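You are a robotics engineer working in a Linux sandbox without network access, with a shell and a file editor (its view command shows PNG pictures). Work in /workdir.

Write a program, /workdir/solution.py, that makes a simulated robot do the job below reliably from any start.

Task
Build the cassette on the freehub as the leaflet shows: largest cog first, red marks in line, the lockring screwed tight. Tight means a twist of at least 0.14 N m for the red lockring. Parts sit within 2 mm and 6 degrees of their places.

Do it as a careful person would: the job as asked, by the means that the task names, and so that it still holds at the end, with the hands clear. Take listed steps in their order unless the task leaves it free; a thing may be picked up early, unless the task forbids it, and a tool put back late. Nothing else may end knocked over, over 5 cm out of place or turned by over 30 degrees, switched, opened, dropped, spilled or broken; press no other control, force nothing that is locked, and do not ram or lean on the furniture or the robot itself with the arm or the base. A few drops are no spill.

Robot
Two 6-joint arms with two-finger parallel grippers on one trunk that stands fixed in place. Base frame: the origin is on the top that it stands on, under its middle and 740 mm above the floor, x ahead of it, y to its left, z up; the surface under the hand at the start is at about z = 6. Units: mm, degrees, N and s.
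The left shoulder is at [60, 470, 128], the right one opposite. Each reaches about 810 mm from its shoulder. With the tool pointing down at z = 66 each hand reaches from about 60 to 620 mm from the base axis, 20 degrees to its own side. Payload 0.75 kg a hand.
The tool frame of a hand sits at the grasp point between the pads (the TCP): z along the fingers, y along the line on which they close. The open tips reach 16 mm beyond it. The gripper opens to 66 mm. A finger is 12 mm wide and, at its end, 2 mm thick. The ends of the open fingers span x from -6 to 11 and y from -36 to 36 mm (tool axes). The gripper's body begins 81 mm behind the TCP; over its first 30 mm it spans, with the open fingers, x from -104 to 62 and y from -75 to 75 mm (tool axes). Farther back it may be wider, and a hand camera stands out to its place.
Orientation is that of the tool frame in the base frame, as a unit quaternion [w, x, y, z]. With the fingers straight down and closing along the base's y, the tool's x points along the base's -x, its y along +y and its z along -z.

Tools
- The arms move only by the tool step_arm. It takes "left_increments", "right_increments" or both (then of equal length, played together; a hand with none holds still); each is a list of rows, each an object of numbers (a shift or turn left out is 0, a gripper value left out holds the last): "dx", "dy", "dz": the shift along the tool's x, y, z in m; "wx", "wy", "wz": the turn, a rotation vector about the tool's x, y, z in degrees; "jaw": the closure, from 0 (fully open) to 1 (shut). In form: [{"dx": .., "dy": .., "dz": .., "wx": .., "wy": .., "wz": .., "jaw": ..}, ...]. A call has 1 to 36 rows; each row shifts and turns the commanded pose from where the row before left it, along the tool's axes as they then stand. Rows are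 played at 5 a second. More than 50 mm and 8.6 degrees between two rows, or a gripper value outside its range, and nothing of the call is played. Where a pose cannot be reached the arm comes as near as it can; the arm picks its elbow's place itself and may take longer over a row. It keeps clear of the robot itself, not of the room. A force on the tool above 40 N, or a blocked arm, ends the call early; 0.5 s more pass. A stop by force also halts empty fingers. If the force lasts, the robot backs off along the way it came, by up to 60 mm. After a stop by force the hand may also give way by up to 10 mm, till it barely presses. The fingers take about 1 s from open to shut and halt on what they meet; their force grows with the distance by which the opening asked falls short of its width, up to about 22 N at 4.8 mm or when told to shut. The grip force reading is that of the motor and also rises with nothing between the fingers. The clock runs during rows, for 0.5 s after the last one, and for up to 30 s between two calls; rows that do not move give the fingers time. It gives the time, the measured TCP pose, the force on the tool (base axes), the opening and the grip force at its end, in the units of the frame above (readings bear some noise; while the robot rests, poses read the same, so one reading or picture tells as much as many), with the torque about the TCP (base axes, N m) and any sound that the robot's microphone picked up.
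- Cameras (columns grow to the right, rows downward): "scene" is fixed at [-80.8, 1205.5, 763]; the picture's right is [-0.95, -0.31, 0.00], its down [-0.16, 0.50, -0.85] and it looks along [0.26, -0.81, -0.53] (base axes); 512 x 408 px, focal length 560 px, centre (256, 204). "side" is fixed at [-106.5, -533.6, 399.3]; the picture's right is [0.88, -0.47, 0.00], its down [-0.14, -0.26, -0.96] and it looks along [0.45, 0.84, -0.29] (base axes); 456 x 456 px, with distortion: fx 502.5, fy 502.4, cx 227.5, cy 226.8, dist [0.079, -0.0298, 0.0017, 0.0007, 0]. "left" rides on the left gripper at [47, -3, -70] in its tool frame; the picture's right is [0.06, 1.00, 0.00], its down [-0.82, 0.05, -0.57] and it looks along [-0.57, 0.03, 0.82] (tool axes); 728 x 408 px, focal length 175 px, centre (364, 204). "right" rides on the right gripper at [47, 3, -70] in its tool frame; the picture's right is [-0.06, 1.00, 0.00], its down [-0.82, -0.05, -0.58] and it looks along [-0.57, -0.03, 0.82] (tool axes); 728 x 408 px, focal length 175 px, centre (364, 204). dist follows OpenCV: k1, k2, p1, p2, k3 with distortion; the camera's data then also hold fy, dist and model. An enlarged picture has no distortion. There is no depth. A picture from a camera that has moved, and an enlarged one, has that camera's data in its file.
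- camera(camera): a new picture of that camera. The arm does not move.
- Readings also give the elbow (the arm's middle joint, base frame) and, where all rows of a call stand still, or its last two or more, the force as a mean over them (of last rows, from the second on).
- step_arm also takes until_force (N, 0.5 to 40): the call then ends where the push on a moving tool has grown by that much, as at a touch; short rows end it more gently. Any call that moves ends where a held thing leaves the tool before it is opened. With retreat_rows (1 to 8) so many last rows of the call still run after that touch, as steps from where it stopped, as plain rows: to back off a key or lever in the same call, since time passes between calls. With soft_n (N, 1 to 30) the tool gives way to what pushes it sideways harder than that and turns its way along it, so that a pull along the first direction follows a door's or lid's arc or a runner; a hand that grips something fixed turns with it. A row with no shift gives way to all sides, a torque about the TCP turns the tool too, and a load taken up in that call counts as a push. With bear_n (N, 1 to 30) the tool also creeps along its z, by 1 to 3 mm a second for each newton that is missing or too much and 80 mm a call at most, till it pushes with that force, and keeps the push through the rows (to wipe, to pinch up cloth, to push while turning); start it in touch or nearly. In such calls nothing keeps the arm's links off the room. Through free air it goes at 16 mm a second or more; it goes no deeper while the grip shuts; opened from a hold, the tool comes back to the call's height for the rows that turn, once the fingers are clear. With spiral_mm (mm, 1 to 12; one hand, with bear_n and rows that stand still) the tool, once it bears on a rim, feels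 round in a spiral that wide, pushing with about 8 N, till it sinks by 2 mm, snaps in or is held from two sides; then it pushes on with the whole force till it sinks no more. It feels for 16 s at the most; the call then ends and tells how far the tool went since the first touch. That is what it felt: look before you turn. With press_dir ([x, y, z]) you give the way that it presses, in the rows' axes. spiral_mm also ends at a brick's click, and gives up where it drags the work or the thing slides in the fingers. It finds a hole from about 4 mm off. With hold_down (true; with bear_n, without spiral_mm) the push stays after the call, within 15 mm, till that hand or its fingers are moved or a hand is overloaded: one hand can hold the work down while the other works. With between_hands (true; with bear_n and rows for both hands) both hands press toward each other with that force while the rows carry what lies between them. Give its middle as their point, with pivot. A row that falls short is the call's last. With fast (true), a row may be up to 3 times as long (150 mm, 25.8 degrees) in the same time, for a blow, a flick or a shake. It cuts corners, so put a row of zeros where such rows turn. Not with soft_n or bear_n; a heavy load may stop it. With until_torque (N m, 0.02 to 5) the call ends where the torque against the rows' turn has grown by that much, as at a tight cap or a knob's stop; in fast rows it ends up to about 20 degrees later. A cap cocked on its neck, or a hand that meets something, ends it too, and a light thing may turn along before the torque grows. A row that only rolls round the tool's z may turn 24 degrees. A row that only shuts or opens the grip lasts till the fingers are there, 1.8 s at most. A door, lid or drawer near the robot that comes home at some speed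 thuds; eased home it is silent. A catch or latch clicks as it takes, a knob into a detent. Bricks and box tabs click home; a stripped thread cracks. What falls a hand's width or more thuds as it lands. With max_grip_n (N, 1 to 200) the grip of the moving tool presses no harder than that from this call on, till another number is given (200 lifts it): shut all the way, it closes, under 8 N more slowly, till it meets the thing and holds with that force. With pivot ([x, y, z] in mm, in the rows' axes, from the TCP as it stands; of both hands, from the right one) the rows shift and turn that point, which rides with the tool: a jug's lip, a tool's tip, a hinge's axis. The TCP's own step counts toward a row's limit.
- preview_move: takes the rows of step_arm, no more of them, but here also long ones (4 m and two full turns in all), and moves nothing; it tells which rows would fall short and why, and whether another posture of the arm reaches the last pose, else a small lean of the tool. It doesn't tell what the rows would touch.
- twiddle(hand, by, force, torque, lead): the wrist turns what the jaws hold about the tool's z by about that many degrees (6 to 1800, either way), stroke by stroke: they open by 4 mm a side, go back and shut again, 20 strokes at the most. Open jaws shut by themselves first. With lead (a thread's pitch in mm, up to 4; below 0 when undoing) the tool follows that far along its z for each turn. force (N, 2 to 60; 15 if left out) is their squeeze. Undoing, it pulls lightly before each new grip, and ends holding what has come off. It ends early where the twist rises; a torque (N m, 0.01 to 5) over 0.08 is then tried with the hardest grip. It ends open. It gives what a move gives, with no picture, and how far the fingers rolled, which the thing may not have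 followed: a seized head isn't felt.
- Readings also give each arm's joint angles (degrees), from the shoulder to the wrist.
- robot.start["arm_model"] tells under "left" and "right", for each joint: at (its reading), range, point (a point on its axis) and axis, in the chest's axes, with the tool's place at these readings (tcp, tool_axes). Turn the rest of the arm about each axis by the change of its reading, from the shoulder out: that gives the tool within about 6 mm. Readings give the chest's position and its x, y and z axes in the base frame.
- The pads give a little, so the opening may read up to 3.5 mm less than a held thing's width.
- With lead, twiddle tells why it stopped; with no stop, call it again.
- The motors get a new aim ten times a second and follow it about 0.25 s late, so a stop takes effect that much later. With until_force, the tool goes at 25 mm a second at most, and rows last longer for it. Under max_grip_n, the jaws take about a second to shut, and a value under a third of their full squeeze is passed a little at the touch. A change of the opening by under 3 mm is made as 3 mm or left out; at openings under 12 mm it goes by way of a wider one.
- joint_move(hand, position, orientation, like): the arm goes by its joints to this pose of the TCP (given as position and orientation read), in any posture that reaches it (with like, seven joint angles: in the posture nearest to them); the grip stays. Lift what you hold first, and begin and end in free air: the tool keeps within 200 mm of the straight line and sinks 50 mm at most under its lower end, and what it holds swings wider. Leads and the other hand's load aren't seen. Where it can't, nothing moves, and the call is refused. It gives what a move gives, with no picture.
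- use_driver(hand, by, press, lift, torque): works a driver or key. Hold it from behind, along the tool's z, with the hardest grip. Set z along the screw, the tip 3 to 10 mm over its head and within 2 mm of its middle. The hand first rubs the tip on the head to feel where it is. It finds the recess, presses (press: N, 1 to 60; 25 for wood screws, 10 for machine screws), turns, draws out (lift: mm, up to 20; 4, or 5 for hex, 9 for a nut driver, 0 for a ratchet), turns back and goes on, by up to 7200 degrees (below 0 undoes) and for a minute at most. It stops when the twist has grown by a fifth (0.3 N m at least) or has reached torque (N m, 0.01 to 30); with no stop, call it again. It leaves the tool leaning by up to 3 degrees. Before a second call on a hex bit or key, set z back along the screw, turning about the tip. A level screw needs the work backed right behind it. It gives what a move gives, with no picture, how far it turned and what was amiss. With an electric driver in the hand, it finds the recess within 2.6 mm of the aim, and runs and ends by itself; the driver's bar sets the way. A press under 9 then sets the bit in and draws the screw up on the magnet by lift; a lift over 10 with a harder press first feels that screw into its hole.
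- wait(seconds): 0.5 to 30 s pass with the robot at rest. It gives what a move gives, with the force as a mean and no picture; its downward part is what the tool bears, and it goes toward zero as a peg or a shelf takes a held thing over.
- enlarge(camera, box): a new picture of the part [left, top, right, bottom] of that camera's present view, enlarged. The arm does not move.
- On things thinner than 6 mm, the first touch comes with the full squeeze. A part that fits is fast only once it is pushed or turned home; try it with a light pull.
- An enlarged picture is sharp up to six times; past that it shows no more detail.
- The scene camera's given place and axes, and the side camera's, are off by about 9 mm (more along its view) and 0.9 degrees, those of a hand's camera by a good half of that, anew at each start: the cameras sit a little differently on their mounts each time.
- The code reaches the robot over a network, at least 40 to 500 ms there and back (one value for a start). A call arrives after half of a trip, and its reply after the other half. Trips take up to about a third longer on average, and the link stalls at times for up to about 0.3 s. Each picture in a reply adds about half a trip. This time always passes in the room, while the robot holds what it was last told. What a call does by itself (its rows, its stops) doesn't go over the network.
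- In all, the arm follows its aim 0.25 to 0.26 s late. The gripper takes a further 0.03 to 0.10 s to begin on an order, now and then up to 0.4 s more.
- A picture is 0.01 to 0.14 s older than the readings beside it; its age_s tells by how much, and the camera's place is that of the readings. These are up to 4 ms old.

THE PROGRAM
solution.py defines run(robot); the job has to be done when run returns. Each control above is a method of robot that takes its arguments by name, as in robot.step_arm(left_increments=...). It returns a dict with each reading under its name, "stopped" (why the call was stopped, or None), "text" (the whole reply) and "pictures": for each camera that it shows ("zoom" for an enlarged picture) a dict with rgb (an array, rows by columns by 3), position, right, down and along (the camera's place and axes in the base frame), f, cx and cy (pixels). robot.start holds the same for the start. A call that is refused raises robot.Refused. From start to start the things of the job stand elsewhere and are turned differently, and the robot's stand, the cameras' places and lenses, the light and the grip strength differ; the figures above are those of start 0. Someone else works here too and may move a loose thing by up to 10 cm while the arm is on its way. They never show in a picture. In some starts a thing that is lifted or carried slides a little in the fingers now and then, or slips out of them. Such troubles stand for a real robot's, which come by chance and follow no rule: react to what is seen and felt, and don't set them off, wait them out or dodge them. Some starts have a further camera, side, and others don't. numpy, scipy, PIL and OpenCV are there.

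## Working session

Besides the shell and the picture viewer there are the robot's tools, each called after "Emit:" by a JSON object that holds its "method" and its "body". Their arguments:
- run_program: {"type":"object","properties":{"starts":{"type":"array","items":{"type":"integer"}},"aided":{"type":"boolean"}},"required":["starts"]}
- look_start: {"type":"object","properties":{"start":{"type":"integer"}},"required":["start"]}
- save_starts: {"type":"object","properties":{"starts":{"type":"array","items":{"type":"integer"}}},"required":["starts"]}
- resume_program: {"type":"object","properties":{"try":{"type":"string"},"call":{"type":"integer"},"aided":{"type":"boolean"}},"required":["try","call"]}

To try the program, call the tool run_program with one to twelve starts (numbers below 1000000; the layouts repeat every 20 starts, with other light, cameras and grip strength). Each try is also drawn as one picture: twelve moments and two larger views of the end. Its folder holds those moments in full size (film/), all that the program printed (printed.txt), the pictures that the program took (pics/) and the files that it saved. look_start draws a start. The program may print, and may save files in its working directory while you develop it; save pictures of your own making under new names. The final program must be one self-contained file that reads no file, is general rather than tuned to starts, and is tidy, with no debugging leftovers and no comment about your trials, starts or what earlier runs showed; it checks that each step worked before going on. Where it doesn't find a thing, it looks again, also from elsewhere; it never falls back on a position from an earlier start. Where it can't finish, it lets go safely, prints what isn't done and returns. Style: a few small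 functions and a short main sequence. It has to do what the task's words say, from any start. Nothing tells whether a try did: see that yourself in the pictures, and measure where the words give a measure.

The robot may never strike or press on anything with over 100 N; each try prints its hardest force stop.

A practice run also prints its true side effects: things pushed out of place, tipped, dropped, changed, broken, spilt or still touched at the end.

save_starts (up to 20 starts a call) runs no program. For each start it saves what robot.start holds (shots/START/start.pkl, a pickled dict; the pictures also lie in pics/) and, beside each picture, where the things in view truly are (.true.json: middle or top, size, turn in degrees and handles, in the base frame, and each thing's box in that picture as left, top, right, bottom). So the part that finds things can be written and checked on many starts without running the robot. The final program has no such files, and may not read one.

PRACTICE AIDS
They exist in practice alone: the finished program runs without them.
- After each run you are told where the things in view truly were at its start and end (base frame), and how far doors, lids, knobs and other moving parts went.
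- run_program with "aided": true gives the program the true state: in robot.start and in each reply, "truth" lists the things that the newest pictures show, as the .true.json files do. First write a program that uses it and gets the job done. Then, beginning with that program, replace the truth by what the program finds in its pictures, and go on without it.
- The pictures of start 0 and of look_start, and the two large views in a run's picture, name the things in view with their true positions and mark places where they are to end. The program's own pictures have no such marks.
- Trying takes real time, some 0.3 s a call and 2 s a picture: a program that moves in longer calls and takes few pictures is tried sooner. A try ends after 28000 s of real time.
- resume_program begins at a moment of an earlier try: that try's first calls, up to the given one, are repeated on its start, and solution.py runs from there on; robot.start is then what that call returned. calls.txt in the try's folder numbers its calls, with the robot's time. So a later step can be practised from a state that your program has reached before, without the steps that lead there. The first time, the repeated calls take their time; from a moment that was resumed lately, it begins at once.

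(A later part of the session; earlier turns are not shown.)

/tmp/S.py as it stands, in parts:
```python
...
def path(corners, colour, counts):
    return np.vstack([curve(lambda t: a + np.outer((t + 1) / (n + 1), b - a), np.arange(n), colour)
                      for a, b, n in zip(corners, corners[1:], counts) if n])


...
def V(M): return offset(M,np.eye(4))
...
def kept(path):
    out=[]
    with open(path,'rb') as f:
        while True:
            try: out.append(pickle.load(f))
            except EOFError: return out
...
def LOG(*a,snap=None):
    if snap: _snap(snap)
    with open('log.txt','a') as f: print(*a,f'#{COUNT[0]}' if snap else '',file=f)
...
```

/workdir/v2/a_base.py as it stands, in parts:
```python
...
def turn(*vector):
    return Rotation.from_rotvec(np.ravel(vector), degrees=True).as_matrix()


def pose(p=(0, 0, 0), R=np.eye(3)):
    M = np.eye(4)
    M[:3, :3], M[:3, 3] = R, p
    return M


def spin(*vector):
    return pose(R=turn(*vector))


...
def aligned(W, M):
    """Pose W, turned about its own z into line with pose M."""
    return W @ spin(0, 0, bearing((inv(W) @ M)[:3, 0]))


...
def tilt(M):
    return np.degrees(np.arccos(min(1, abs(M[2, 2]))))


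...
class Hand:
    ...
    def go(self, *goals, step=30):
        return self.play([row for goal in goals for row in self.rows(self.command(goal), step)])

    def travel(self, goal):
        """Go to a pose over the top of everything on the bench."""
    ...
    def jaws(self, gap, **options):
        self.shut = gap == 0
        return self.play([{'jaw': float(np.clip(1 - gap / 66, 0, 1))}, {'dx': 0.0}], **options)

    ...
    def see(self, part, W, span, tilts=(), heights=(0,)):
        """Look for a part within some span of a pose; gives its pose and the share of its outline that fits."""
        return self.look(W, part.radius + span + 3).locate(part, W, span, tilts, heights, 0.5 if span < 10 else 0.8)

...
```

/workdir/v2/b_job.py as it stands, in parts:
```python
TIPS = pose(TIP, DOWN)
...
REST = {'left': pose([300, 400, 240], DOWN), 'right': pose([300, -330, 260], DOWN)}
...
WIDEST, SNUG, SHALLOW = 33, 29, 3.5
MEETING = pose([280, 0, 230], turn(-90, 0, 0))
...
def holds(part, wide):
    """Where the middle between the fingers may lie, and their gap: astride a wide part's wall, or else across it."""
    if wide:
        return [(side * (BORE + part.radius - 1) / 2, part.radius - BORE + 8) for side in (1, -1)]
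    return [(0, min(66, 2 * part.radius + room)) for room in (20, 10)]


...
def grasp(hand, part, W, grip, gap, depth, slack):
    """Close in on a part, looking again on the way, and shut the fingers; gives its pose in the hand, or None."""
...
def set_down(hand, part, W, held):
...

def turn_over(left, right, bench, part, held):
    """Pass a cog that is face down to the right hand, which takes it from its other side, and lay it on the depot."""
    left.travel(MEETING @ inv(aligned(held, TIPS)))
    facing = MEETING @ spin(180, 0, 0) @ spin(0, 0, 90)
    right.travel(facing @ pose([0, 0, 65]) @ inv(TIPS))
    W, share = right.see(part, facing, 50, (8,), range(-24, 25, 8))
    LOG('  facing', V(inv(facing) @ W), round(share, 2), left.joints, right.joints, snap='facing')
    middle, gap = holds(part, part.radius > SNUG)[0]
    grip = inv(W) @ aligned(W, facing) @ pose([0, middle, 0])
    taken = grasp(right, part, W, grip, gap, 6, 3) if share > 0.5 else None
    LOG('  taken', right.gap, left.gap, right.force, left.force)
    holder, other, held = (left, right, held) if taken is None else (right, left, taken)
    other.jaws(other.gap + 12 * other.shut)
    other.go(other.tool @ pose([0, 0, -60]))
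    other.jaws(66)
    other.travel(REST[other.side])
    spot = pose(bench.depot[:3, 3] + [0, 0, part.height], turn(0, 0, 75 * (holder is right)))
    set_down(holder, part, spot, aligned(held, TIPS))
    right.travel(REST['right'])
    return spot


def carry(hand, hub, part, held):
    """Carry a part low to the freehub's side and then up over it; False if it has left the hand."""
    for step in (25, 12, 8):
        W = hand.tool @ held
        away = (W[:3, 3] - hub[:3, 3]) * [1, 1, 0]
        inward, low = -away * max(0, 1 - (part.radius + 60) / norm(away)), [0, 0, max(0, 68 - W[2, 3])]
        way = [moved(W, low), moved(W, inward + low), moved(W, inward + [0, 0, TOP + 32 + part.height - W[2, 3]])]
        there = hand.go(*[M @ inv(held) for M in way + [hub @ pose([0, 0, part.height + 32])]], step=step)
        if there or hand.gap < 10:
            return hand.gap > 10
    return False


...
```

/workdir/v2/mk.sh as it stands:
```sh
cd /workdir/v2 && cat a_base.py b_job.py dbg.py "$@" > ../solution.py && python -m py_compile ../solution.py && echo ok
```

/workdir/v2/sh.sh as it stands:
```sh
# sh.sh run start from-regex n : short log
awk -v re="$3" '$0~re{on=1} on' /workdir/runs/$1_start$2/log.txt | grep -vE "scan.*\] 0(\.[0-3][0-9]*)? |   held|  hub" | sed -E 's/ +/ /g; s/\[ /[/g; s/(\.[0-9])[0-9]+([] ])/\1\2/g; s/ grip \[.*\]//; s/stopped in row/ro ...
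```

Emit:
{"method": "run_program", "body": {"starts": [1,4,0,8]}}

```text
start 1: the program ran to its end; ended at 566 s after 330 calls; force stops 0; side effects: none; picture: runs/056_start1/film.png
truly, at the start (base frame, mm): gold base shim middle [295.0, -20.0, 21.0], turned -90.0 degrees; nineteen-tooth cog middle [245.0, 305.0, 21.0], turned -98.0 degrees; black cog spacer middle [225.0, 50.0, 21.0], turned -90.0 degrees; eighteen-tooth cog middle [455.0, 95.0, 21.0], turned -91.0 degrees; black cog spacer middle [225.0, -20.0, 21.0], turned -90.0 degrees; seventeen-tooth cog middle [350.0, 415.0, 21.0], turned -84.0 degrees; black cog spacer middle [225.0, -90.0, 21.0], turned -90.0 degrees; sixteen-tooth cog middle [455.0, 305.0, 21.0], turned -94.0 degrees; black cog spacer middle [295.0, 50.0, 21.0], turned -90.0 degrees; fifteen-tooth cog middle [455.0, -5.0, 21.0], turned -87.0 degrees; black cog spacer middle [295.0, -90.0, 21.0], turned -90.0 degrees; fourteen-tooth cog middle [455.0, 415.0, 21.0], turned -97.0 degrees; black cog spacer middle [365.0, 50.0, 21.0], turned -90.0 degrees; thirteen-tooth cog middle [245.0, 415.0, 21.0], turned -90.0 degrees; black cog spacer middle [365.0, -20.0, 21.0], turned -90.0 degrees; twelve-tooth cog middle [350.0, 305.0, 21.0], turned -83.0 degrees
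truly, at the end (base frame, mm): gold base shim middle [295.0, -20.0, 21.0], turned -90.0 degrees; nineteen-tooth cog middle [245.0, 305.0, 21.0], turned -98.0 degrees; black cog spacer middle [225.0, 50.0, 21.0], turned -90.0 degrees; eighteen-tooth cog middle [131.0, 39.0, 1.0], turned -134.0 degrees; black cog spacer middle [225.0, -20.0, 21.0], turned -90.0 degrees; seventeen-tooth cog middle [350.0, 415.0, 21.0], turned -84.0 degrees; black cog spacer middle [225.0, -90.0, 21.0], turned -90.0 degrees; sixteen-tooth cog middle [455.0, 305.0, 21.0], turned -94.0 degrees; black cog spacer middle [295.0, 50.0, 21.0], turned -90.0 degrees; fifteen-tooth cog middle [455.0, -5.0, 21.0], turned -87.0 degrees; black cog spacer middle [295.0, -90.0, 21.0], turned -90.0 degrees; fourteen-tooth cog middle [455.0, 415.0, 21.0], turned -97.0 degrees; black cog spacer middle [365.0, 50.0, 21.0], turned -90.0 degrees; thirteen-tooth cog middle [245.0, 415.0, 21.0], turned -90.0 degrees; black cog spacer middle [365.0, -20.0, 21.0], turned -90.0 degrees; twelve-tooth cog middle [350.0, 305.0, 21.0], turned -83.0 degrees
18-tooth cog 1 blank False [436.65  81.47  22.31  13.15 -13.32  -4.93] depot [135.47  35.33  -3.89]
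18-tooth cog 2 blank True [129.19  49.56   5.96   1.43  -1.51  80.5 ] depot [135.47  35.33  -3.89]
18-tooth cog 3 blank False [128.84  50.91   6.04   1.8    0.77 -57.81] depot [135.47  35.33  -3.89]
18-tooth cog 4 blank True [129.42  49.93   6.15   1.52  -1.29  68.84] depot [135.47  35.33  -3.89]
18-tooth cog 5 blank False [130.33  49.46   6.09   1.84   0.59 -43.17] depot [135.47  35.33  -3.89]

start 4: the program ran to its end; ended at 558 s after 349 calls; force stops 0; side effects: none; picture: runs/056_start4/film.png
truly, at the start (base frame, mm): gold base shim middle [295.0, 30.0, 21.0], turned -90.0 degrees; nineteen-tooth cog middle [245.0, 355.0, 21.0], turned -98.0 degrees; black cog spacer middle [225.0, 100.0, 21.0], turned -90.0 degrees; eighteen-tooth cog middle [455.0, 145.0, 21.0], turned -91.0 degrees; black cog spacer middle [225.0, 30.0, 21.0], turned -90.0 degrees; seventeen-tooth cog middle [350.0, 465.0, 21.0], turned -84.0 degrees; black cog spacer middle [225.0, -40.0, 21.0], turned -90.0 degrees; sixteen-tooth cog middle [455.0, 355.0, 21.0], turned -94.0 degrees; black cog spacer middle [295.0, 100.0, 21.0], turned -90.0 degrees; fifteen-tooth cog middle [455.0, 45.0, 21.0], turned -87.0 degrees; black cog spacer middle [295.0, -40.0, 21.0], turned -90.0 degrees; fourteen-tooth cog middle [455.0, 465.0, 21.0], turned -97.0 degrees; black cog spacer middle [365.0, 100.0, 21.0], turned -90.0 degrees; thirteen-tooth cog middle [245.0, 465.0, 21.0], turned -90.0 degrees; black cog spacer middle [365.0, 30.0, 21.0], turned -90.0 degrees; twelve-tooth cog middle [350.0, 355.0, 21.0], turned -83.0 degrees
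truly, at the end (base frame, mm): gold base shim middle [295.0, 30.0, 21.0], turned -90.0 degrees; nineteen-tooth cog middle [245.0, 355.0, 21.0], turned -98.0 degrees; black cog spacer middle [225.0, 100.0, 21.0], turned -90.0 degrees; eighteen-tooth cog middle [128.0, 60.0, 9.0], turned 97.0 degrees; black cog spacer middle [225.0, 30.0, 21.0], turned -90.0 degrees; seventeen-tooth cog middle [350.0, 465.0, 21.0], turned -84.0 degrees; black cog spacer middle [225.0, -40.0, 21.0], turned -90.0 degrees; sixteen-tooth cog middle [455.0, 355.0, 21.0], turned -94.0 degrees; black cog spacer middle [295.0, 100.0, 21.0], turned -90.0 degrees; fifteen-tooth cog middle [455.0, 45.0, 21.0], turned -87.0 degrees; black cog spacer middle [295.0, -40.0, 21.0], turned -90.0 degrees; fourteen-tooth cog middle [455.0, 465.0, 21.0], turned -97.0 degrees; black cog spacer middle [365.0, 100.0, 21.0], turned -90.0 degrees; thirteen-tooth cog middle [245.0, 465.0, 21.0], turned -90.0 degrees; black cog spacer middle [365.0, 30.0, 21.0], turned -90.0 degrees; twelve-tooth cog middle [350.0, 355.0, 21.0], turned -83.0 degrees
18-tooth cog 1 blank False [438.38 126.11  20.49  13.89 -13.02   1.15] depot [131.3   48.58  -1.29]
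18-tooth cog 2 blank False [132.42  48.33  11.84   4.5   13.05 -40.34] depot [131.3   48.58  -1.29]
18-tooth cog 3 blank True [126.28  61.85  13.21   5.71  13.94  -2.16] depot [131.3   48.58  -1.29]
18-tooth cog 4 blank False [126.94  63.6   12.03   1.19  13.13 -21.27] depot [131.3   48.58  -1.29]
18-tooth cog 5 blank True [125.27  62.21  11.86   4.42  11.94   6.25] depot [131.3   48.58  -1.29]

start 0: the program ran to its end; ended at 532 s after 346 calls; force stops 0; side effects: none; picture: runs/056_start0/film.png
truly, at the start (base frame, mm): gold base shim middle [295.0, 30.0, 21.0], turned -90.0 degrees; nineteen-tooth cog middle [245.0, 355.0, 21.0], turned -98.0 degrees; black cog spacer middle [225.0, 100.0, 21.0], turned -90.0 degrees; eighteen-tooth cog middle [455.0, 145.0, 21.0], turned -91.0 degrees; black cog spacer middle [225.0, 30.0, 21.0], turned -90.0 degrees; seventeen-tooth cog middle [350.0, 465.0, 21.0], turned -84.0 degrees; black cog spacer middle [225.0, -40.0, 21.0], turned -90.0 degrees; sixteen-tooth cog middle [455.0, 355.0, 21.0], turned -94.0 degrees; black cog spacer middle [295.0, 100.0, 21.0], turned -90.0 degrees; fifteen-tooth cog middle [455.0, 45.0, 21.0], turned -87.0 degrees; black cog spacer middle [295.0, -40.0, 21.0], turned -90.0 degrees; fourteen-tooth cog middle [455.0, 465.0, 21.0], turned -97.0 degrees; black cog spacer middle [365.0, 100.0, 21.0], turned -90.0 degrees; thirteen-tooth cog middle [245.0, 465.0, 21.0], turned -90.0 degrees; black cog spacer middle [365.0, 30.0, 21.0], turned -90.0 degrees; twelve-tooth cog middle [350.0, 355.0, 21.0], turned -83.0 degrees
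truly, at the end (base frame, mm): gold base shim middle [295.0, 30.0, 21.0], turned -90.0 degrees; nineteen-tooth cog middle [245.0, 355.0, 21.0], turned -98.0 degrees; black cog spacer middle [225.0, 100.0, 21.0], turned -90.0 degrees; eighteen-tooth cog middle [455.0, 145.0, 21.0], turned -91.0 degrees; black cog spacer middle [225.0, 30.0, 21.0], turned -90.0 degrees; seventeen-tooth cog middle [350.0, 465.0, 21.0], turned -84.0 degrees; black cog spacer middle [225.0, -40.0, 21.0], turned -90.0 degrees; sixteen-tooth cog middle [455.0, 355.0, 21.0], turned -94.0 degrees; black cog spacer middle [295.0, 100.0, 21.0], turned -90.0 degrees; fifteen-tooth cog middle [455.0, 45.0, 21.0], turned -87.0 degrees; black cog spacer middle [295.0, -40.0, 21.0], turned -90.0 degrees; fourteen-tooth cog middle [455.0, 465.0, 21.0], turned -97.0 degrees; black cog spacer middle [365.0, 100.0, 21.0], turned -90.0 degrees; thirteen-tooth cog middle [149.0, 32.0, 1.0], turned -92.0 degrees; black cog spacer middle [365.0, 30.0, 21.0], turned -90.0 degrees; twelve-tooth cog middle [350.0, 355.0, 21.0], turned -83.0 degrees
13-tooth cog 0 blank False [244.56 462.    20.68  -1.39  -0.78   2.76] depot [143.27  34.45  -2.62]
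13-tooth cog 1 blank True [151.85  41.13   5.47   0.65  -1.12  69.54] depot [143.27  34.45  -2.62]
13-tooth cog 2 blank False [152.1   38.6    5.28   0.63  -0.98  70.08] depot [143.27  34.45  -2.62]
13-tooth cog 3 blank True [152.9   40.29   5.47   0.56  -1.    70.04] depot [143.27  34.45  -2.62]
13-tooth cog 4 blank True [150.98  46.31   5.16   0.63  -1.04  68.87] depot [143.27  34.45  -2.62]
13-tooth cog 5 blank False [151.85  40.53   5.49   1.    -0.33   1.08] depot [143.27  34.45  -2.62]

start 8: the program ran to its end; ended at 438 s after 204 calls; force stops 0; side effects: none; picture: runs/056_start8/film.png
truly, at the start (base frame, mm): gold base shim middle [245.0, 30.0, 21.0], turned -90.0 degrees; nineteen-tooth cog middle [195.0, 355.0, 21.0], turned -98.0 degrees; black cog spacer middle [175.0, 100.0, 21.0], turned -90.0 degrees; eighteen-tooth cog middle [405.0, 145.0, 21.0], turned -91.0 degrees; black cog spacer middle [175.0, 30.0, 21.0], turned -90.0 degrees; seventeen-tooth cog middle [300.0, 465.0, 21.0], turned -84.0 degrees; black cog spacer middle [175.0, -40.0, 21.0], turned -90.0 degrees; sixteen-tooth cog middle [405.0, 355.0, 21.0], turned -94.0 degrees; black cog spacer middle [245.0, 100.0, 21.0], turned -90.0 degrees; fifteen-tooth cog middle [405.0, 45.0, 21.0], turned -87.0 degrees; black cog spacer middle [245.0, -40.0, 21.0], turned -90.0 degrees; fourteen-tooth cog middle [405.0, 465.0, 21.0], turned -97.0 degrees; black cog spacer middle [315.0, 100.0, 21.0], turned -90.0 degrees; thirteen-tooth cog middle [195.0, 465.0, 21.0], turned -90.0 degrees; black cog spacer middle [315.0, 30.0, 21.0], turned -90.0 degrees; twelve-tooth cog middle [300.0, 355.0, 21.0], turned -83.0 degrees
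truly, at the end (base frame, mm): gold base shim middle [245.0, 31.0, 21.0], turned -91.0 degrees; nineteen-tooth cog middle [195.0, 355.0, 21.0], turned -98.0 degrees; black cog spacer middle [175.0, 100.0, 21.0], turned -90.0 degrees; eighteen-tooth cog middle [405.0, 145.0, 21.0], turned -91.0 degrees; black cog spacer middle [175.0, 30.0, 21.0], turned -90.0 degrees; seventeen-tooth cog middle [300.0, 465.0, 21.0], turned -84.0 degrees; black cog spacer middle [175.0, -40.0, 21.0], turned -90.0 degrees; sixteen-tooth cog middle [405.0, 355.0, 21.0], turned -94.0 degrees; black cog spacer middle [245.0, 100.0, 21.0], turned -90.0 degrees; fifteen-tooth cog middle [405.0, 45.0, 21.0], turned -87.0 degrees; black cog spacer middle [244.0, -40.0, 21.0], turned -89.0 degrees; fourteen-tooth cog middle [405.0, 465.0, 21.0], turned -97.0 degrees; black cog spacer middle [315.0, 100.0, 21.0], turned -90.0 degrees; thirteen-tooth cog middle [195.0, 465.0, 21.0], turned -90.0 degrees; black cog spacer middle [315.0, 30.0, 21.0], turned -90.0 degrees; twelve-tooth cog middle [300.0, 355.0, 21.0], turned -83.0 degrees
11-tooth cog 0 blank False [405.02 251.09  20.52   0.66   0.44  -6.27] depot [ 87.17 109.55  -3.59]
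11-tooth cog 1 blank True [ 91.4  102.64   2.14  -1.23   0.19  76.83] depot [ 87.17 109.55  -3.59]
11-tooth cog 2 blank False [258.6  -33.48  20.48 -23.22  25.45 -26.01] depot [ 87.17 109.55  -3.59]
FAILED the way of the left hand is blocked
```

```bash
cd /workdir; sh v2/sh.sh 056 8 "11-tooth cog 1" 70 170; for s in 0 1 4 8; do grep -E "  down|no grip|LAG" runs/056_start$s/log.txt | cut -c1-100| sed -E 's/ +/ /g'; done
```

```text
11-tooth cog 1 135.5 63 
 found [91.4 102.6 2.1 -1.2 0.1 76.8] 1.0 #8
 near [91.2 102.3 2.1 -0.5 1.1 76.6] 0.8 
 near [90.8 102.7 1.6 -0.9 1.1 76.5] 0.7 #9
 down 1.2 [-1.4 0.7 -0.3] [-0.4 0.5 12.2] 
 lifted [0.1 0.1 1.0 0.4 -0.2 0.1] 0.7 46.0 #10
 LAG left [69.1 -34.3 35.0 -27.0 -19.6 -22.9 ] [215.2 50.4 194.9 -43.5 148.4 -87.0] [2. -4.8 2.4] 
 STOP left row 9 (left hand): the held thing left the tool;  [269.9, 25.5, 221.1] 
 facing [22.0 27.9 -8.6 3.8 8.4 -13.2] 0.3 [48.1, 8.5, 0.0, 119.3, 122.7, 52.9, -49.5] [40.2, -0.3, 0.0, 131.2, 118.6, 60.4, -140.2] #11
 taken 64.4 0.0 [-6.7 -6.3 1.5] [1. 1.2 5.2] 
 set down [86.6 109.5 1.9 -0.1 0.2 -0.1] [0.5 4.6 8.1] 0.0 
11-tooth cog 2 254.0 105 
 found [78.3 89.9 -14.2 -5.2 44.7 6.8] 0.0 #12
 scan [256.4 -31.5 1.2 0.1 -2.1 -27.7 ] 0.5 #26
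 found [267.4 -37.8 -10.8 -22.6 40.1 -1.9 ] 0.3 #27
 scan [259.4 -29.9 18.2 -23.8 24.2 -25.3] 0.8 #28
 found [258.6 -33.4 20.4 -23.2 25.4 -26.0] 0.7 #29
 near [258.6 -33.3 20.0 -23.1 25.5 -26.0] 0.6 
 near [258.4 -33.5 20.1 -23.1 25.6 -26.1] 0.7 #30
 down 7.3 [-0.1 -0.1 -0.0] [-0.6 2.6 -5.3] 
 lifted [3.5 0.2 5.5 -18.5 29.7 -47.1] 0.7 46.4 #31
 LAG left [1.4 14.3 36.4 -19.5 -10.5 1.2] [272.9 -4.3 194.8 -34.7 135.2 -79.7] [4.3 -12.6 -2.6] 
 LAG left [7.1 -2.3 12.3 -17.6 -9.3 0.4] [267.2 12.4 218.9 -35.0 132.6 -81.7] [0. -0.8 3.2] 
 LAG left [-21.6 -53.5 -0.1 -18.3 -6.6 5.6] [295.9 63.6 231.4 -27.4 134.7 -83.7] [2.2 1.3 3.7] 
 STOP left row 22 (left hand): the held thing left the tool;  [377.6, 252.9, 35.8] 
 down 6.8 [-0.13 0.23 0.49] [ 7.7 0.8 -1.9] 
 down 6 [-0.22 0.22 0.17] [-3.9 -7. 3.3] 
 down 1.7 [-0.27 0.93 -0.24] [-3.3 6.8 12.5] 
 down 6 [-0.49 -0.52 -0.11] [-6.7 -7. 1.5] 
 down 1.7 [-1.13 0.27 -0.74] [ 1.1 -3.2 14. ] 
 down 6 [0.62 0.42 1.26] [-3.4 -3.6 -2.7] 
 down 1.7 [-1.63 0.5 -0.45] [ 0.7 3.7 12.8] 
 no grip 0.0 
 down 1.2 [-0.28 1.19 0.17] [ 2.8 -10.3 10.5] 
 down 6 [-0.22 0.13 0.73] [ 0.2 -1.3 -0.3] 
 down 6.0 [-0.32 -0.3 0.31] [ 7. -8.8 0.5] 
 down 6 [ 0.77 0.72 -0.58] [-1.5 -2.6 2.9] 
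 down 2.9 [-0.08 0.14 -1.69] [-0.2 -0.3 12. ] 
 down 6 [ 0.37 0.56 -0.25] [-4.9 -7.8 -0.8] 
 down 2.9 [ 0.02 0.08 -1.36] [ 0.4 -2.4 13.5] 
 down 6 [0.02 0.5 0.67] [-5. -7.6 -0.4] 
 down 2.8 [ 0.34 -0.78 -1.51] [-4.4 18.5 12.4] 
 down 6 [ 0.77 -0.04 0.54] [-4.2 -4. -1.1] 
 down 6.0 [-1.08 0.77 0. ] [-13.9 14.2 -0.9] 
 down 6 [1.57 1.66 2.43] [-5.8 -8.2 -0.3] 
 down 6.0 [-0.02 -0.34 0.47] [-3. 12.2 0.7] 
 down 6 [-0.28 0.75 -0.2 ] [-5.3 -8.7 0.5] 
 down 6.0 [-0.51 -0.23 -0.07] [-0.4 10. 2.2] 
 down 6 [-0.25 1.07 -0.87] [-5.7 -8.6 1.5] 
 down 6.0 [-1.64 0.62 -0.47] [ 0.8 -5.4 -3.7] 
 down 6 [ 0.31 0.16 -0.48] [-5.5 -5.2 1.4] 
 down 6.6 [-0.48 0.05 -0.13] [ 1.5 -0.9 5.6] 
 down 6 [-0.24 0.06 0.42] [-3.9 -4. -1.5] 
 down 1.2 [-1.4 0.78 -0.31] [-0.4 0.5 12.2] 
 LAG left [ 69.16 -34.35 35.08 -27.09 -19.64 -22.9 ] [215.2 50.4 194.9 -43.5 148.44 -87.01] 
 down 7.3 [-0.14 -0.19 -0.07] [-0.6 2.6 -5.3] 
 LAG left [ 1.4 14.32 36.43 -19.54 -10.5 1.28] [272.9 -4.3 194.8 -34.74 135.2 -79.75] 
 LAG left [ 7.1 -2.38 12.33 -17.61 -9.35 0.48] [267.2 12.4 218.9 -35.04 132.68 -81.75] 
 LAG left [-21.6 -53.58 -0.17 -18.3 -6.69 5.61] [295.9 63.6 231.4 -27.43 134.72 -83.77] 
```

View /workdir/runs/056_start8/film.png

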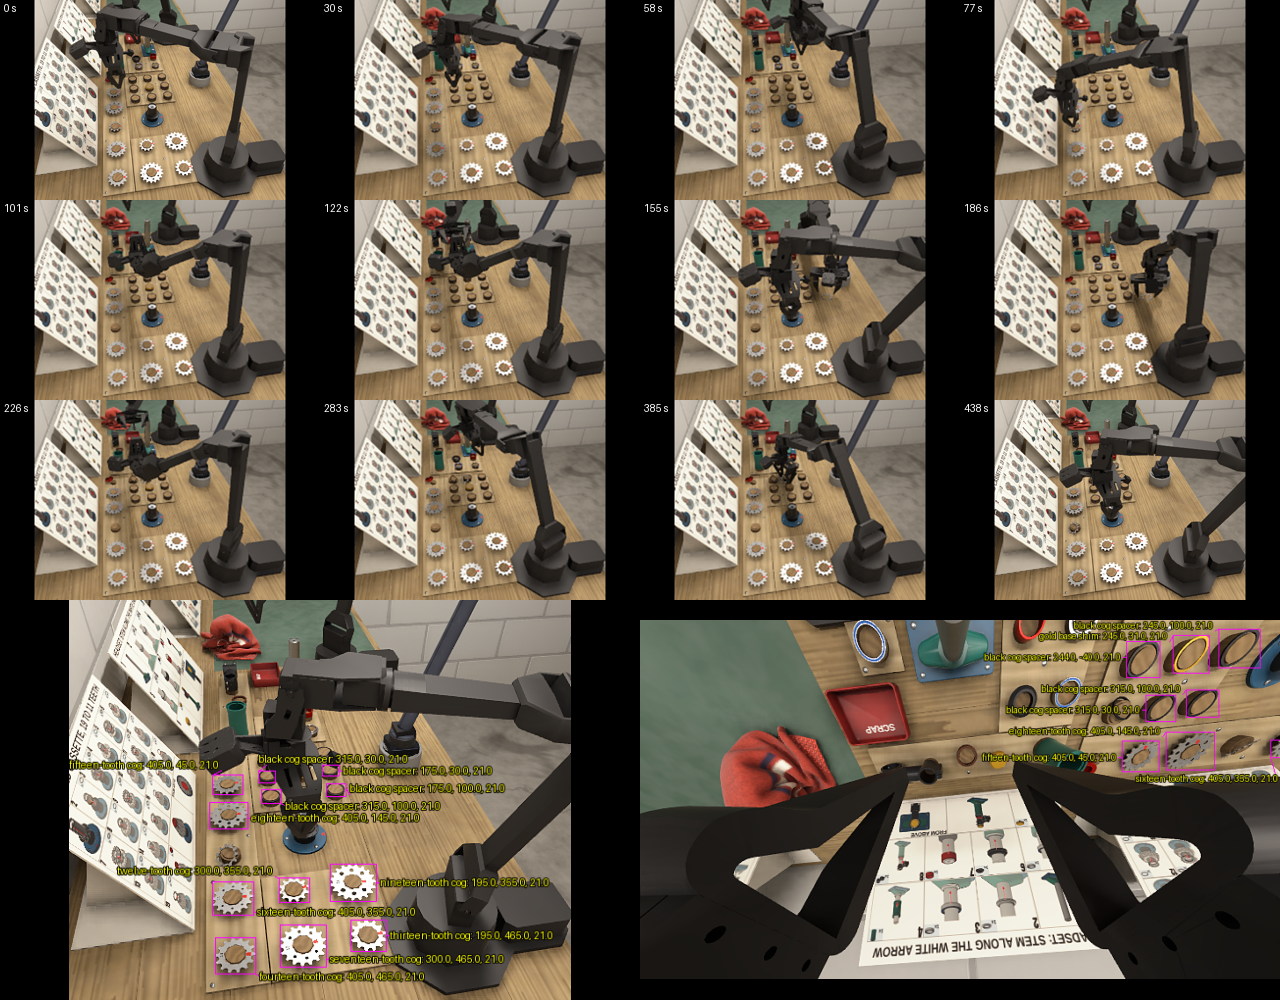

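```bash
cd /workdir; cat > /tmp/t.py <<'E'
import sys; sys.path.insert(0,'/tmp')
import S, numpy as np, glob
np.set_printoptions(precision=0, suppress=True, linewidth=200)
for st in (8,0,1):
    tr=S.kept(glob.glob(f'runs/056_start{st}/trace.pkl')[0])
    rows=[r for r in tr if r[0]=='left']
    print(st)
    for i,r in enumerate(rows):
        if r[2][2,3]>170 and abs(r[2][2,2])<0.7 or (i+1<len(rows) and rows[i+1][2][2,3]>170 and abs(rows[i+1][2][2,2])<0.7):
            if r[8] in('go','play','travel','push'): print(r[1], S.V(r[2]), S.V(r[3]), np.array(r[4]), r[6], r[8])
E
python /tmp/t.py | head -70
```

```text
8
94.6 [406. 250.  60.  10. 179.   3.] [ 405.  252.   52.  -10. -180.   -4.] [ 33.  18.   0. 101.  -2.  63.  28.] 46.0 push
101.0 [ 284.   10.  230.    2.  127. -126.] [ 284.   10.  234.    2.  127. -125.] [ 49.   8.   0. 118. 124.  52. -51.] 46.0 go
130.3 [ 282.   70.  229.    2.  128. -125.] [ 286.   69.  224.    2.  128. -125.] [ 42.   3.   0. 128. 119.  59. -50.] 58.1 go
192.1 [  92.  109.   49. -111.  140.   -0.] [  94.  114.   40. -110.  139.    1.] [ 86.  11.   0. 113.  -2.  58. 163.] 46.0 push
197.9 [ 284.   16.  230.    2.  128. -125.] [215.  50. 195. -44. 148. -87.] [ 69. -10.   0. 126.  24.   5.  79.] 46.0 go
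198.9 [ 284.   16.  230.    2.  128. -125.] [215.  51. 193. -44. 149. -87.] [ 69. -10.   0. 127.  24.   5.  79.] 46.0 play
200.1 [215.  50. 195. -44. 148. -87.] [207.  71. 217. -45. 150. -84.] [ 69. -15.   0. 126.  11.  13.  92.] 46.0 travel
203.2 [ 284.   16.  230.    2.  128. -125.] [ 270.   26.  221.   -6.  134. -119.] [ 51.   3.   0. 123. 123.  44. -46.] 0.0 go
204.3 [ 270.   26.  221.   -6.  134. -119.] [ 262.   40.  250.    7. -136.  118.] [ 50.  -3.   0. 124. 115.  42. -35.] 0.0 travel
207.5 [ 261.   44.  261.   -6.  134. -119.] [ 377.  253.  235.   -1. -178.   -1.] [34.  6.  0. 81.  0. 94. 34.] 0.0 travel
214.0 [ 284.   16.  230.    2.  128. -125.] [ 286.   17.  226.    2.  129. -125.] [ 48.   8.   0. 119. 123.  53. -50.] 0.0 go
392.4 [262. -40.  80. -34. 174.  -1.] [261. -35.  53. -33. 175.   3.] [69. 45.  0. 54. -2. 83. 91.] 46.4 push
398.2 [ 274.   10.  231.  -32.  114. -102.] [273.  -4. 195. -35. 135. -80.] [ 70.   4.   0. 113. -83.  12. 175.] 46.4 go
399.1 [ 274.   10.  231.  -32.  114. -102.] [273.  -4. 193. -35. 135. -80.] [ 70.   4.   0. 113. -84.  12. 176.] 46.4 play
400.6 [273.  -4. 195. -35. 135. -80.] [265.  13. 217. -35. 137. -77.] [ 71.  -1.   0. 113. -57.  15. 148.] 46.4 travel
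402.1 [ 274.   10.  231.  -32.  114. -102.] [267.  12. 219. -35. 133. -82.] [ 71.  -1.   0. 116. -83.  14. 175.] 46.4 go
403.0 [ 274.   10.  231.  -32.  114. -102.] [267.  12. 216. -35. 133. -81.] [ 71.  -1.   0. 116. -83.  14. 175.] 46.4 play
404.4 [267.  12. 219. -35. 133. -82.] [259.  31. 238. -35. 135. -79.] [ 71.  -6.   0. 116. -58.  16. 149.] 46.4 travel
407.4 [259.  31. 256. -35. 133. -81.] [ 378.  254.  234.    0. -178.   -2.] [34.  6.  0. 81.  0. 94. 34.] 46.4 travel
412.7 [ 274.   10.  231.  -32.  114. -102.] [296.  64. 231. -27. 135. -84.] [ 59.  -9.   0. 122.  42.   2.  42.] 46.4 go
413.9 [ 274.   10.  231.  -32.  114. -102.] [295.  64. 229. -27. 135. -83.] [ 59.  -9.   0. 122.  42.   2.  40.] 46.4 play
415.5 [296.  64. 231. -27. 135. -84.] [286.  81. 251. -28. 137. -81.] [ 59. -14.   0. 121.   8.  10.  75.] 46.4 travel
418.1 [285.  81. 269. -27. 135. -83.] [ 376.  253.  234.   -0. -179.   -1.] [34.  6.  0. 82.  0. 94. 34.] 45.2 travel
0
97.6 [ 246.  464.   51.    3. -177.   -1.] [ 244.  463.   50.    3. -177.   -1.] [  2. -19.   0. 147.  -0.  56.   4.] 54.3 push
104.8 [ 285.    9.  230.    2. -127.  124.] [ 287.   12.  228.    2. -128.  123.] [ 48.   9.   0. 118. 122.  52. -44.] 54.1 go
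129.1 [ 289.   70.  231.    2. -128.  123.] [ 292.   68.  226.    3. -128.  122.] [ 41.   3.   0. 126. 116.  58. -42.] 66.0 go
196.8 [ 153.   45.   52.  102. -146.   -4.] [ 154.   49.   41.  103. -147.   -7.] [ 76.  24.   0.  93.   2.  67. 145.] 54.5 push
204.2 [ 284.   16.  230.    3. -126.  126.] [ 283.   17.  230.    3. -127.  125.] [ 49.   8.   0. 120. 124.  53. -47.] 54.3 go
231.8 [ 284.   76.  231.    3. -127.  125.] [ 285.   73.  226.    3. -127.  125.] [ 41.   2.   0. 128. 119.  60. -46.] 66.0 go
300.2 [ 148.   43.   55.  101. -147.   -5.] [ 152.   47.   42.  102. -148.   -7.] [ 77.  24.   0.  92.   2.  67. 145.] 54.3 push
307.5 [ 285.   16.  230.    3. -126.  126.] [ 283.   17.  228.    3. -127.  125.] [ 49.   8.   0. 120. 125.  53. -47.] 54.3 go
343.3 [ 284.   76.  230.    3. -127.  125.] [ 286.   73.  224.    4. -127.  124.] [ 41.   2.   0. 128. 119.  59. -45.] 66.0 go
455.7 [ 155.   49.   53.   14. -177.   -3.] [ 154.   52.   43.   14. -177.   -6.] [76. 24.  0. 94.  2. 67. 84.] 54.3 push
462.4 [ 285.   16.  230.    3. -126.  126.] [ 283.   16.  232.    3. -125.  126.] [ 49.   8.   0. 120. 125.  54. -47.] 54.3 go
491.1 [ 284.   76.  230.    3. -125.  126.] [ 286.   74.  226.    4. -125.  125.] [ 41.   3.   0. 129. 120.  61. -45.] 66.0 go
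1
153.4 [415. 103.  62. -77. 147.   9.] [413. 105.  48. -77. 148.  11.] [ 52.  39.   0.  67. -15.  79. 110.] 21.1 push
161.2 [ 285.   10.  204.    5. -124.  127.] [ 286.   11.  206.    5. -124.  127.] [ 49.  13.   0. 120. 129.  58. -52.] 21.1 go
197.7 [ 285.   70.  205.    5. -124.  126.] [ 288.   67.  200.    5. -124.  126.] [ 42.   8.   0. 129. 124.  63. -51.] 32.9 go
268.7 [ 134.   77.   53.    1. -176.   -1.] [ 134.   82.   42.    1. -176.   -3.] [ 77.  18.   0. 104.   4.  62.  76.] 21.1 push
276.7 [ 284.   16.  204.    5. -124.  127.] [ 282.   17.  203.    4. -124.  126.] [ 49.  12.   0. 122. 129.  58. -52.] 21.1 go
305.5 [ 284.   76.  204.    5. -124.  126.] [ 286.   73.  200.    5. -124.  126.] [ 41.   7.   0. 130. 123.  64. -51.] 33.3 go
379.9 [ 136.   77.   51.  -11. -175.   -0.] [ 136.   83.   43.  -12. -175.   -2.] [ 77.  18.   0. 103.   5.  62.  67.] 20.7 push
388.1 [ 284.   15.  203.    4. -124.  126.] [ 280.   18.  204.    4. -125.  124.] [ 48.  12.   0. 122. 127.  58. -50.] 20.4 go
417.9 [ 284.   77.  207.    3. -124.  126.] [ 284.   75.  204.    4. -125.  125.] [ 41.   6.   0. 130. 121.  64. -50.] 32.6 go
482.6 [ 131.   71.   51.   14. -176.   -0.] [ 131.   75.   43.   13. -176.   -2.] [ 78.  18.   0. 102.   4.  62.  84.] 20.4 push
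490.5 [ 284.   16.  203.    5. -123.  127.] [ 282.   17.  203.    5. -124.  126.] [ 49.  12.   0. 122. 129.  59. -52.] 20.4 go
522.3 [ 284.   76.  205.    4. -123.  127.] [ 288.   75.  202.    5. -123.  126.] [ 40.   7.   0. 130. 122.  65. -50.] 32.2 go
```

```bash
cd /workdir/v2; python - <<'E'
import re
s=open('b_job.py').read()
i=s.index('def turn_over('); j=s.index('def carry(')
s=s[:i]+'''def hand_over(left, right, part, held):
    """Offer a cog to the right hand, which grips it from its other side; gives its pose in that hand, or None."""
    left.travel(REST['left'])
    left.travel(MEETING @ inv(aligned(held, TIPS)))
    facing = MEETING @ spin(180, 0, 0) @ spin(0, 0, 90)
    right.travel(facing @ pose([0, 0, 65]) @ inv(TIPS))
    W, share = right.see(part, facing, 50, (8,), range(-24, 25, 8))
    LOG('  facing', V(inv(facing) @ W), round(share, 2), left.joints, right.joints, snap='facing')
    middle, gap = holds(part, part.radius > SNUG)[0]
    grip = inv(W) @ aligned(W, facing) @ pose([0, middle, 0])
    return grasp(right, part, W, grip, gap, 6, 3) if share > 0.5 and left.gap > 10 else None


def turn_over(left, right, bench, part, held):
    """Lay a cog that is face down on the depot: turned over by the right hand, or as it is if that can't take it."""
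    taken = hand_over(left, right, part, held) if tilt(inv(TIPS) @ held) < 15 else None
    LOG('  taken', right.gap, left.gap, right.force, left.force)
    holder, other, held = (left, right, held) if taken is None else (right, left, taken)
    other.jaws(other.gap + 12 * other.shut)
    other.go(other.tool @ pose([0, 0, -60]))
    other.jaws(66)
    for hand in other, holder:
        hand.travel(REST[hand.side])
    spot = pose(bench.depot[:3, 3] + [0, 0, part.height], turn(0, 0, 75 * (holder is right)))
    set_down(holder, part, spot, aligned(held, TIPS))
    right.travel(REST['right'])
    return spot


'''+s[j:]
open('b_job.py','w').write(s)
E
sh mk.sh x9.py
```

```text
ok
```

Emit:
{"method": "run_program", "body": {"starts": [8,3]}}

```text
start 8: the program ran to its end; ended at 640 s after 379 calls; force stops 0; side effects: none; picture: runs/057_start8/film.png
truly, at the start (base frame, mm): gold base shim middle [245.0, 30.0, 21.0], turned -90.0 degrees; nineteen-tooth cog middle [195.0, 355.0, 21.0], turned -98.0 degrees; black cog spacer middle [175.0, 100.0, 21.0], turned -90.0 degrees; eighteen-tooth cog middle [405.0, 145.0, 21.0], turned -91.0 degrees; black cog spacer middle [175.0, 30.0, 21.0], turned -90.0 degrees; seventeen-tooth cog middle [300.0, 465.0, 21.0], turned -84.0 degrees; black cog spacer middle [175.0, -40.0, 21.0], turned -90.0 degrees; sixteen-tooth cog middle [405.0, 355.0, 21.0], turned -94.0 degrees; black cog spacer middle [245.0, 100.0, 21.0], turned -90.0 degrees; fifteen-tooth cog middle [405.0, 45.0, 21.0], turned -87.0 degrees; black cog spacer middle [245.0, -40.0, 21.0], turned -90.0 degrees; fourteen-tooth cog middle [405.0, 465.0, 21.0], turned -97.0 degrees; black cog spacer middle [315.0, 100.0, 21.0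], turned -90.0 degrees; thirteen-tooth cog middle [195.0, 465.0, 21.0], turned -90.0 degrees; black cog spacer middle [315.0, 30.0, 21.0], turned -90.0 degrees; twelve-tooth cog middle [300.0, 355.0, 21.0], turned -83.0 degrees
truly, at the end (base frame, mm): gold base shim middle [245.0, 30.0, 21.0], turned -90.0 degrees; nineteen-tooth cog middle [195.0, 355.0, 21.0], turned -98.0 degrees; black cog spacer middle [175.0, 100.0, 21.0], turned -90.0 degrees; eighteen-tooth cog middle [405.0, 145.0, 21.0], turned -91.0 degrees; black cog spacer middle [175.0, 30.0, 21.0], turned -90.0 degrees; seventeen-tooth cog middle [300.0, 465.0, 21.0], turned -84.0 degrees; black cog spacer middle [175.0, -40.0, 21.0], turned -90.0 degrees; sixteen-tooth cog middle [405.0, 355.0, 21.0], turned -94.0 degrees; black cog spacer middle [245.0, 100.0, 21.0], turned -90.0 degrees; fifteen-tooth cog middle [405.0, 45.0, 21.0], turned -87.0 degrees; black cog spacer middle [245.0, -40.0, 21.0], turned -90.0 degrees; fourteen-tooth cog middle [405.0, 465.0, 21.0], turned -97.0 degrees; black cog spacer middle [315.0, 100.0, 21.0], turned -90.0 degrees; thirteen-tooth cog middle [195.0, 465.0, 21.0], turned -90.0 degrees; black cog spacer middle [315.0, 30.0, 21.0], turned -90.0 degrees; twelve-tooth cog middle [300.0, 355.0, 21.0], turned -83.0 degrees
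11-tooth cog 0 blank False [404.88 251.11  20.59   0.35   0.38  -6.38] depot [ 86.81 109.83  -3.59]
11-tooth cog 1 blank True [ 91.75 102.28   2.15  -1.3    0.32  77.87] depot [ 86.81 109.83  -3.59]
11-tooth cog 2 blank False [ 91.49 103.9    1.9   -1.21   0.08  79.17] depot [ 86.81 109.83  -3.59]
11-tooth cog 3 blank True [ 92.84 101.49   1.94  -1.22   0.54  77.66] depot [ 86.81 109.83  -3.59]
11-tooth cog 4 blank True [184.56 232.77   1.5   -0.43  -0.05   5.85] depot [ 86.81 109.83  -3.59]
11-tooth cog 5 blank False [ 90.42 103.6    2.29  -1.18   0.17  46.39] depot [ 86.81 109.83  -3.59]

start 3: the program ran to its end; ended at 661 s after 348 calls; force stops 0; side effects: none; picture: runs/057_start3/film.png
truly, at the start (base frame, mm): gold base shim middle [295.0, -20.0, 21.0], turned -90.0 degrees; nineteen-tooth cog middle [245.0, 305.0, 21.0], turned -98.0 degrees; black cog spacer middle [225.0, 50.0, 21.0], turned -90.0 degrees; eighteen-tooth cog middle [455.0, 95.0, 21.0], turned -91.0 degrees; black cog spacer middle [225.0, -20.0, 21.0], turned -90.0 degrees; seventeen-tooth cog middle [350.0, 415.0, 21.0], turned -84.0 degrees; black cog spacer middle [225.0, -90.0, 21.0], turned -90.0 degrees; sixteen-tooth cog middle [455.0, 305.0, 21.0], turned -94.0 degrees; black cog spacer middle [295.0, 50.0, 21.0], turned -90.0 degrees; fifteen-tooth cog middle [455.0, -5.0, 21.0], turned -87.0 degrees; black cog spacer middle [295.0, -90.0, 21.0], turned -90.0 degrees; fourteen-tooth cog middle [455.0, 415.0, 21.0], turned -97.0 degrees; black cog spacer middle [365.0, 50.0, 21.0], turned -90.0 degrees; thirteen-tooth cog middle [245.0, 415.0, 21.0], turned -90.0 degrees; black cog spacer middle [365.0, -20.0, 21.0], turned -90.0 degrees; twelve-tooth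 cog middle [350.0, 305.0, 21.0], turned -83.0 degrees
truly, at the end (base frame, mm): gold base shim middle [295.0, -20.0, 21.0], turned -90.0 degrees; nineteen-tooth cog middle [245.0, 305.0, 21.0], turned -98.0 degrees; black cog spacer middle [225.0, 50.0, 21.0], turned -90.0 degrees; eighteen-tooth cog middle [455.0, 95.0, 21.0], turned -91.0 degrees; black cog spacer middle [225.0, -20.0, 21.0], turned -90.0 degrees; seventeen-tooth cog middle [350.0, 415.0, 21.0], turned -84.0 degrees; black cog spacer middle [225.0, -90.0, 21.0], turned -90.0 degrees; sixteen-tooth cog middle [455.0, 305.0, 21.0], turned -94.0 degrees; black cog spacer middle [295.0, 50.0, 21.0], turned -90.0 degrees; fifteen-tooth cog middle [455.0, -5.0, 21.0], turned -87.0 degrees; black cog spacer middle [295.0, -90.0, 21.0], turned -90.0 degrees; fourteen-tooth cog middle [455.0, 415.0, 21.0], turned -97.0 degrees; black cog spacer middle [365.0, 50.0, 21.0], turned -90.0 degrees; thirteen-tooth cog middle [245.0, 415.0, 21.0], turned -90.0 degrees; black cog spacer middle [365.0, -20.0, 21.0], turned -90.0 degrees; twelve-tooth cog middle [350.0, 305.0, 21.0], turned -83.0 degrees
11-tooth cog 0 blank False [453.52 196.16  20.87   0.04  -1.64  -3.01] depot [129.11  54.14  -3.6 ]
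11-tooth cog 1 blank True [117.62  55.01   1.44   1.     0.78  86.63] depot [129.11  54.14  -3.6 ]
11-tooth cog 2 blank False [117.22  54.7    1.57   0.46   1.01   7.45] depot [129.11  54.14  -3.6 ]
11-tooth cog 3 blank True [115.98  54.86   1.2    0.93   0.5   78.74] depot [129.11  54.14  -3.6 ]
11-tooth cog 4 blank False [31.33 70.87  1.91  0.75  1.03  7.71] depot [129.11  54.14  -3.6 ]
FAILED the 11-tooth cog lies out of reach
```

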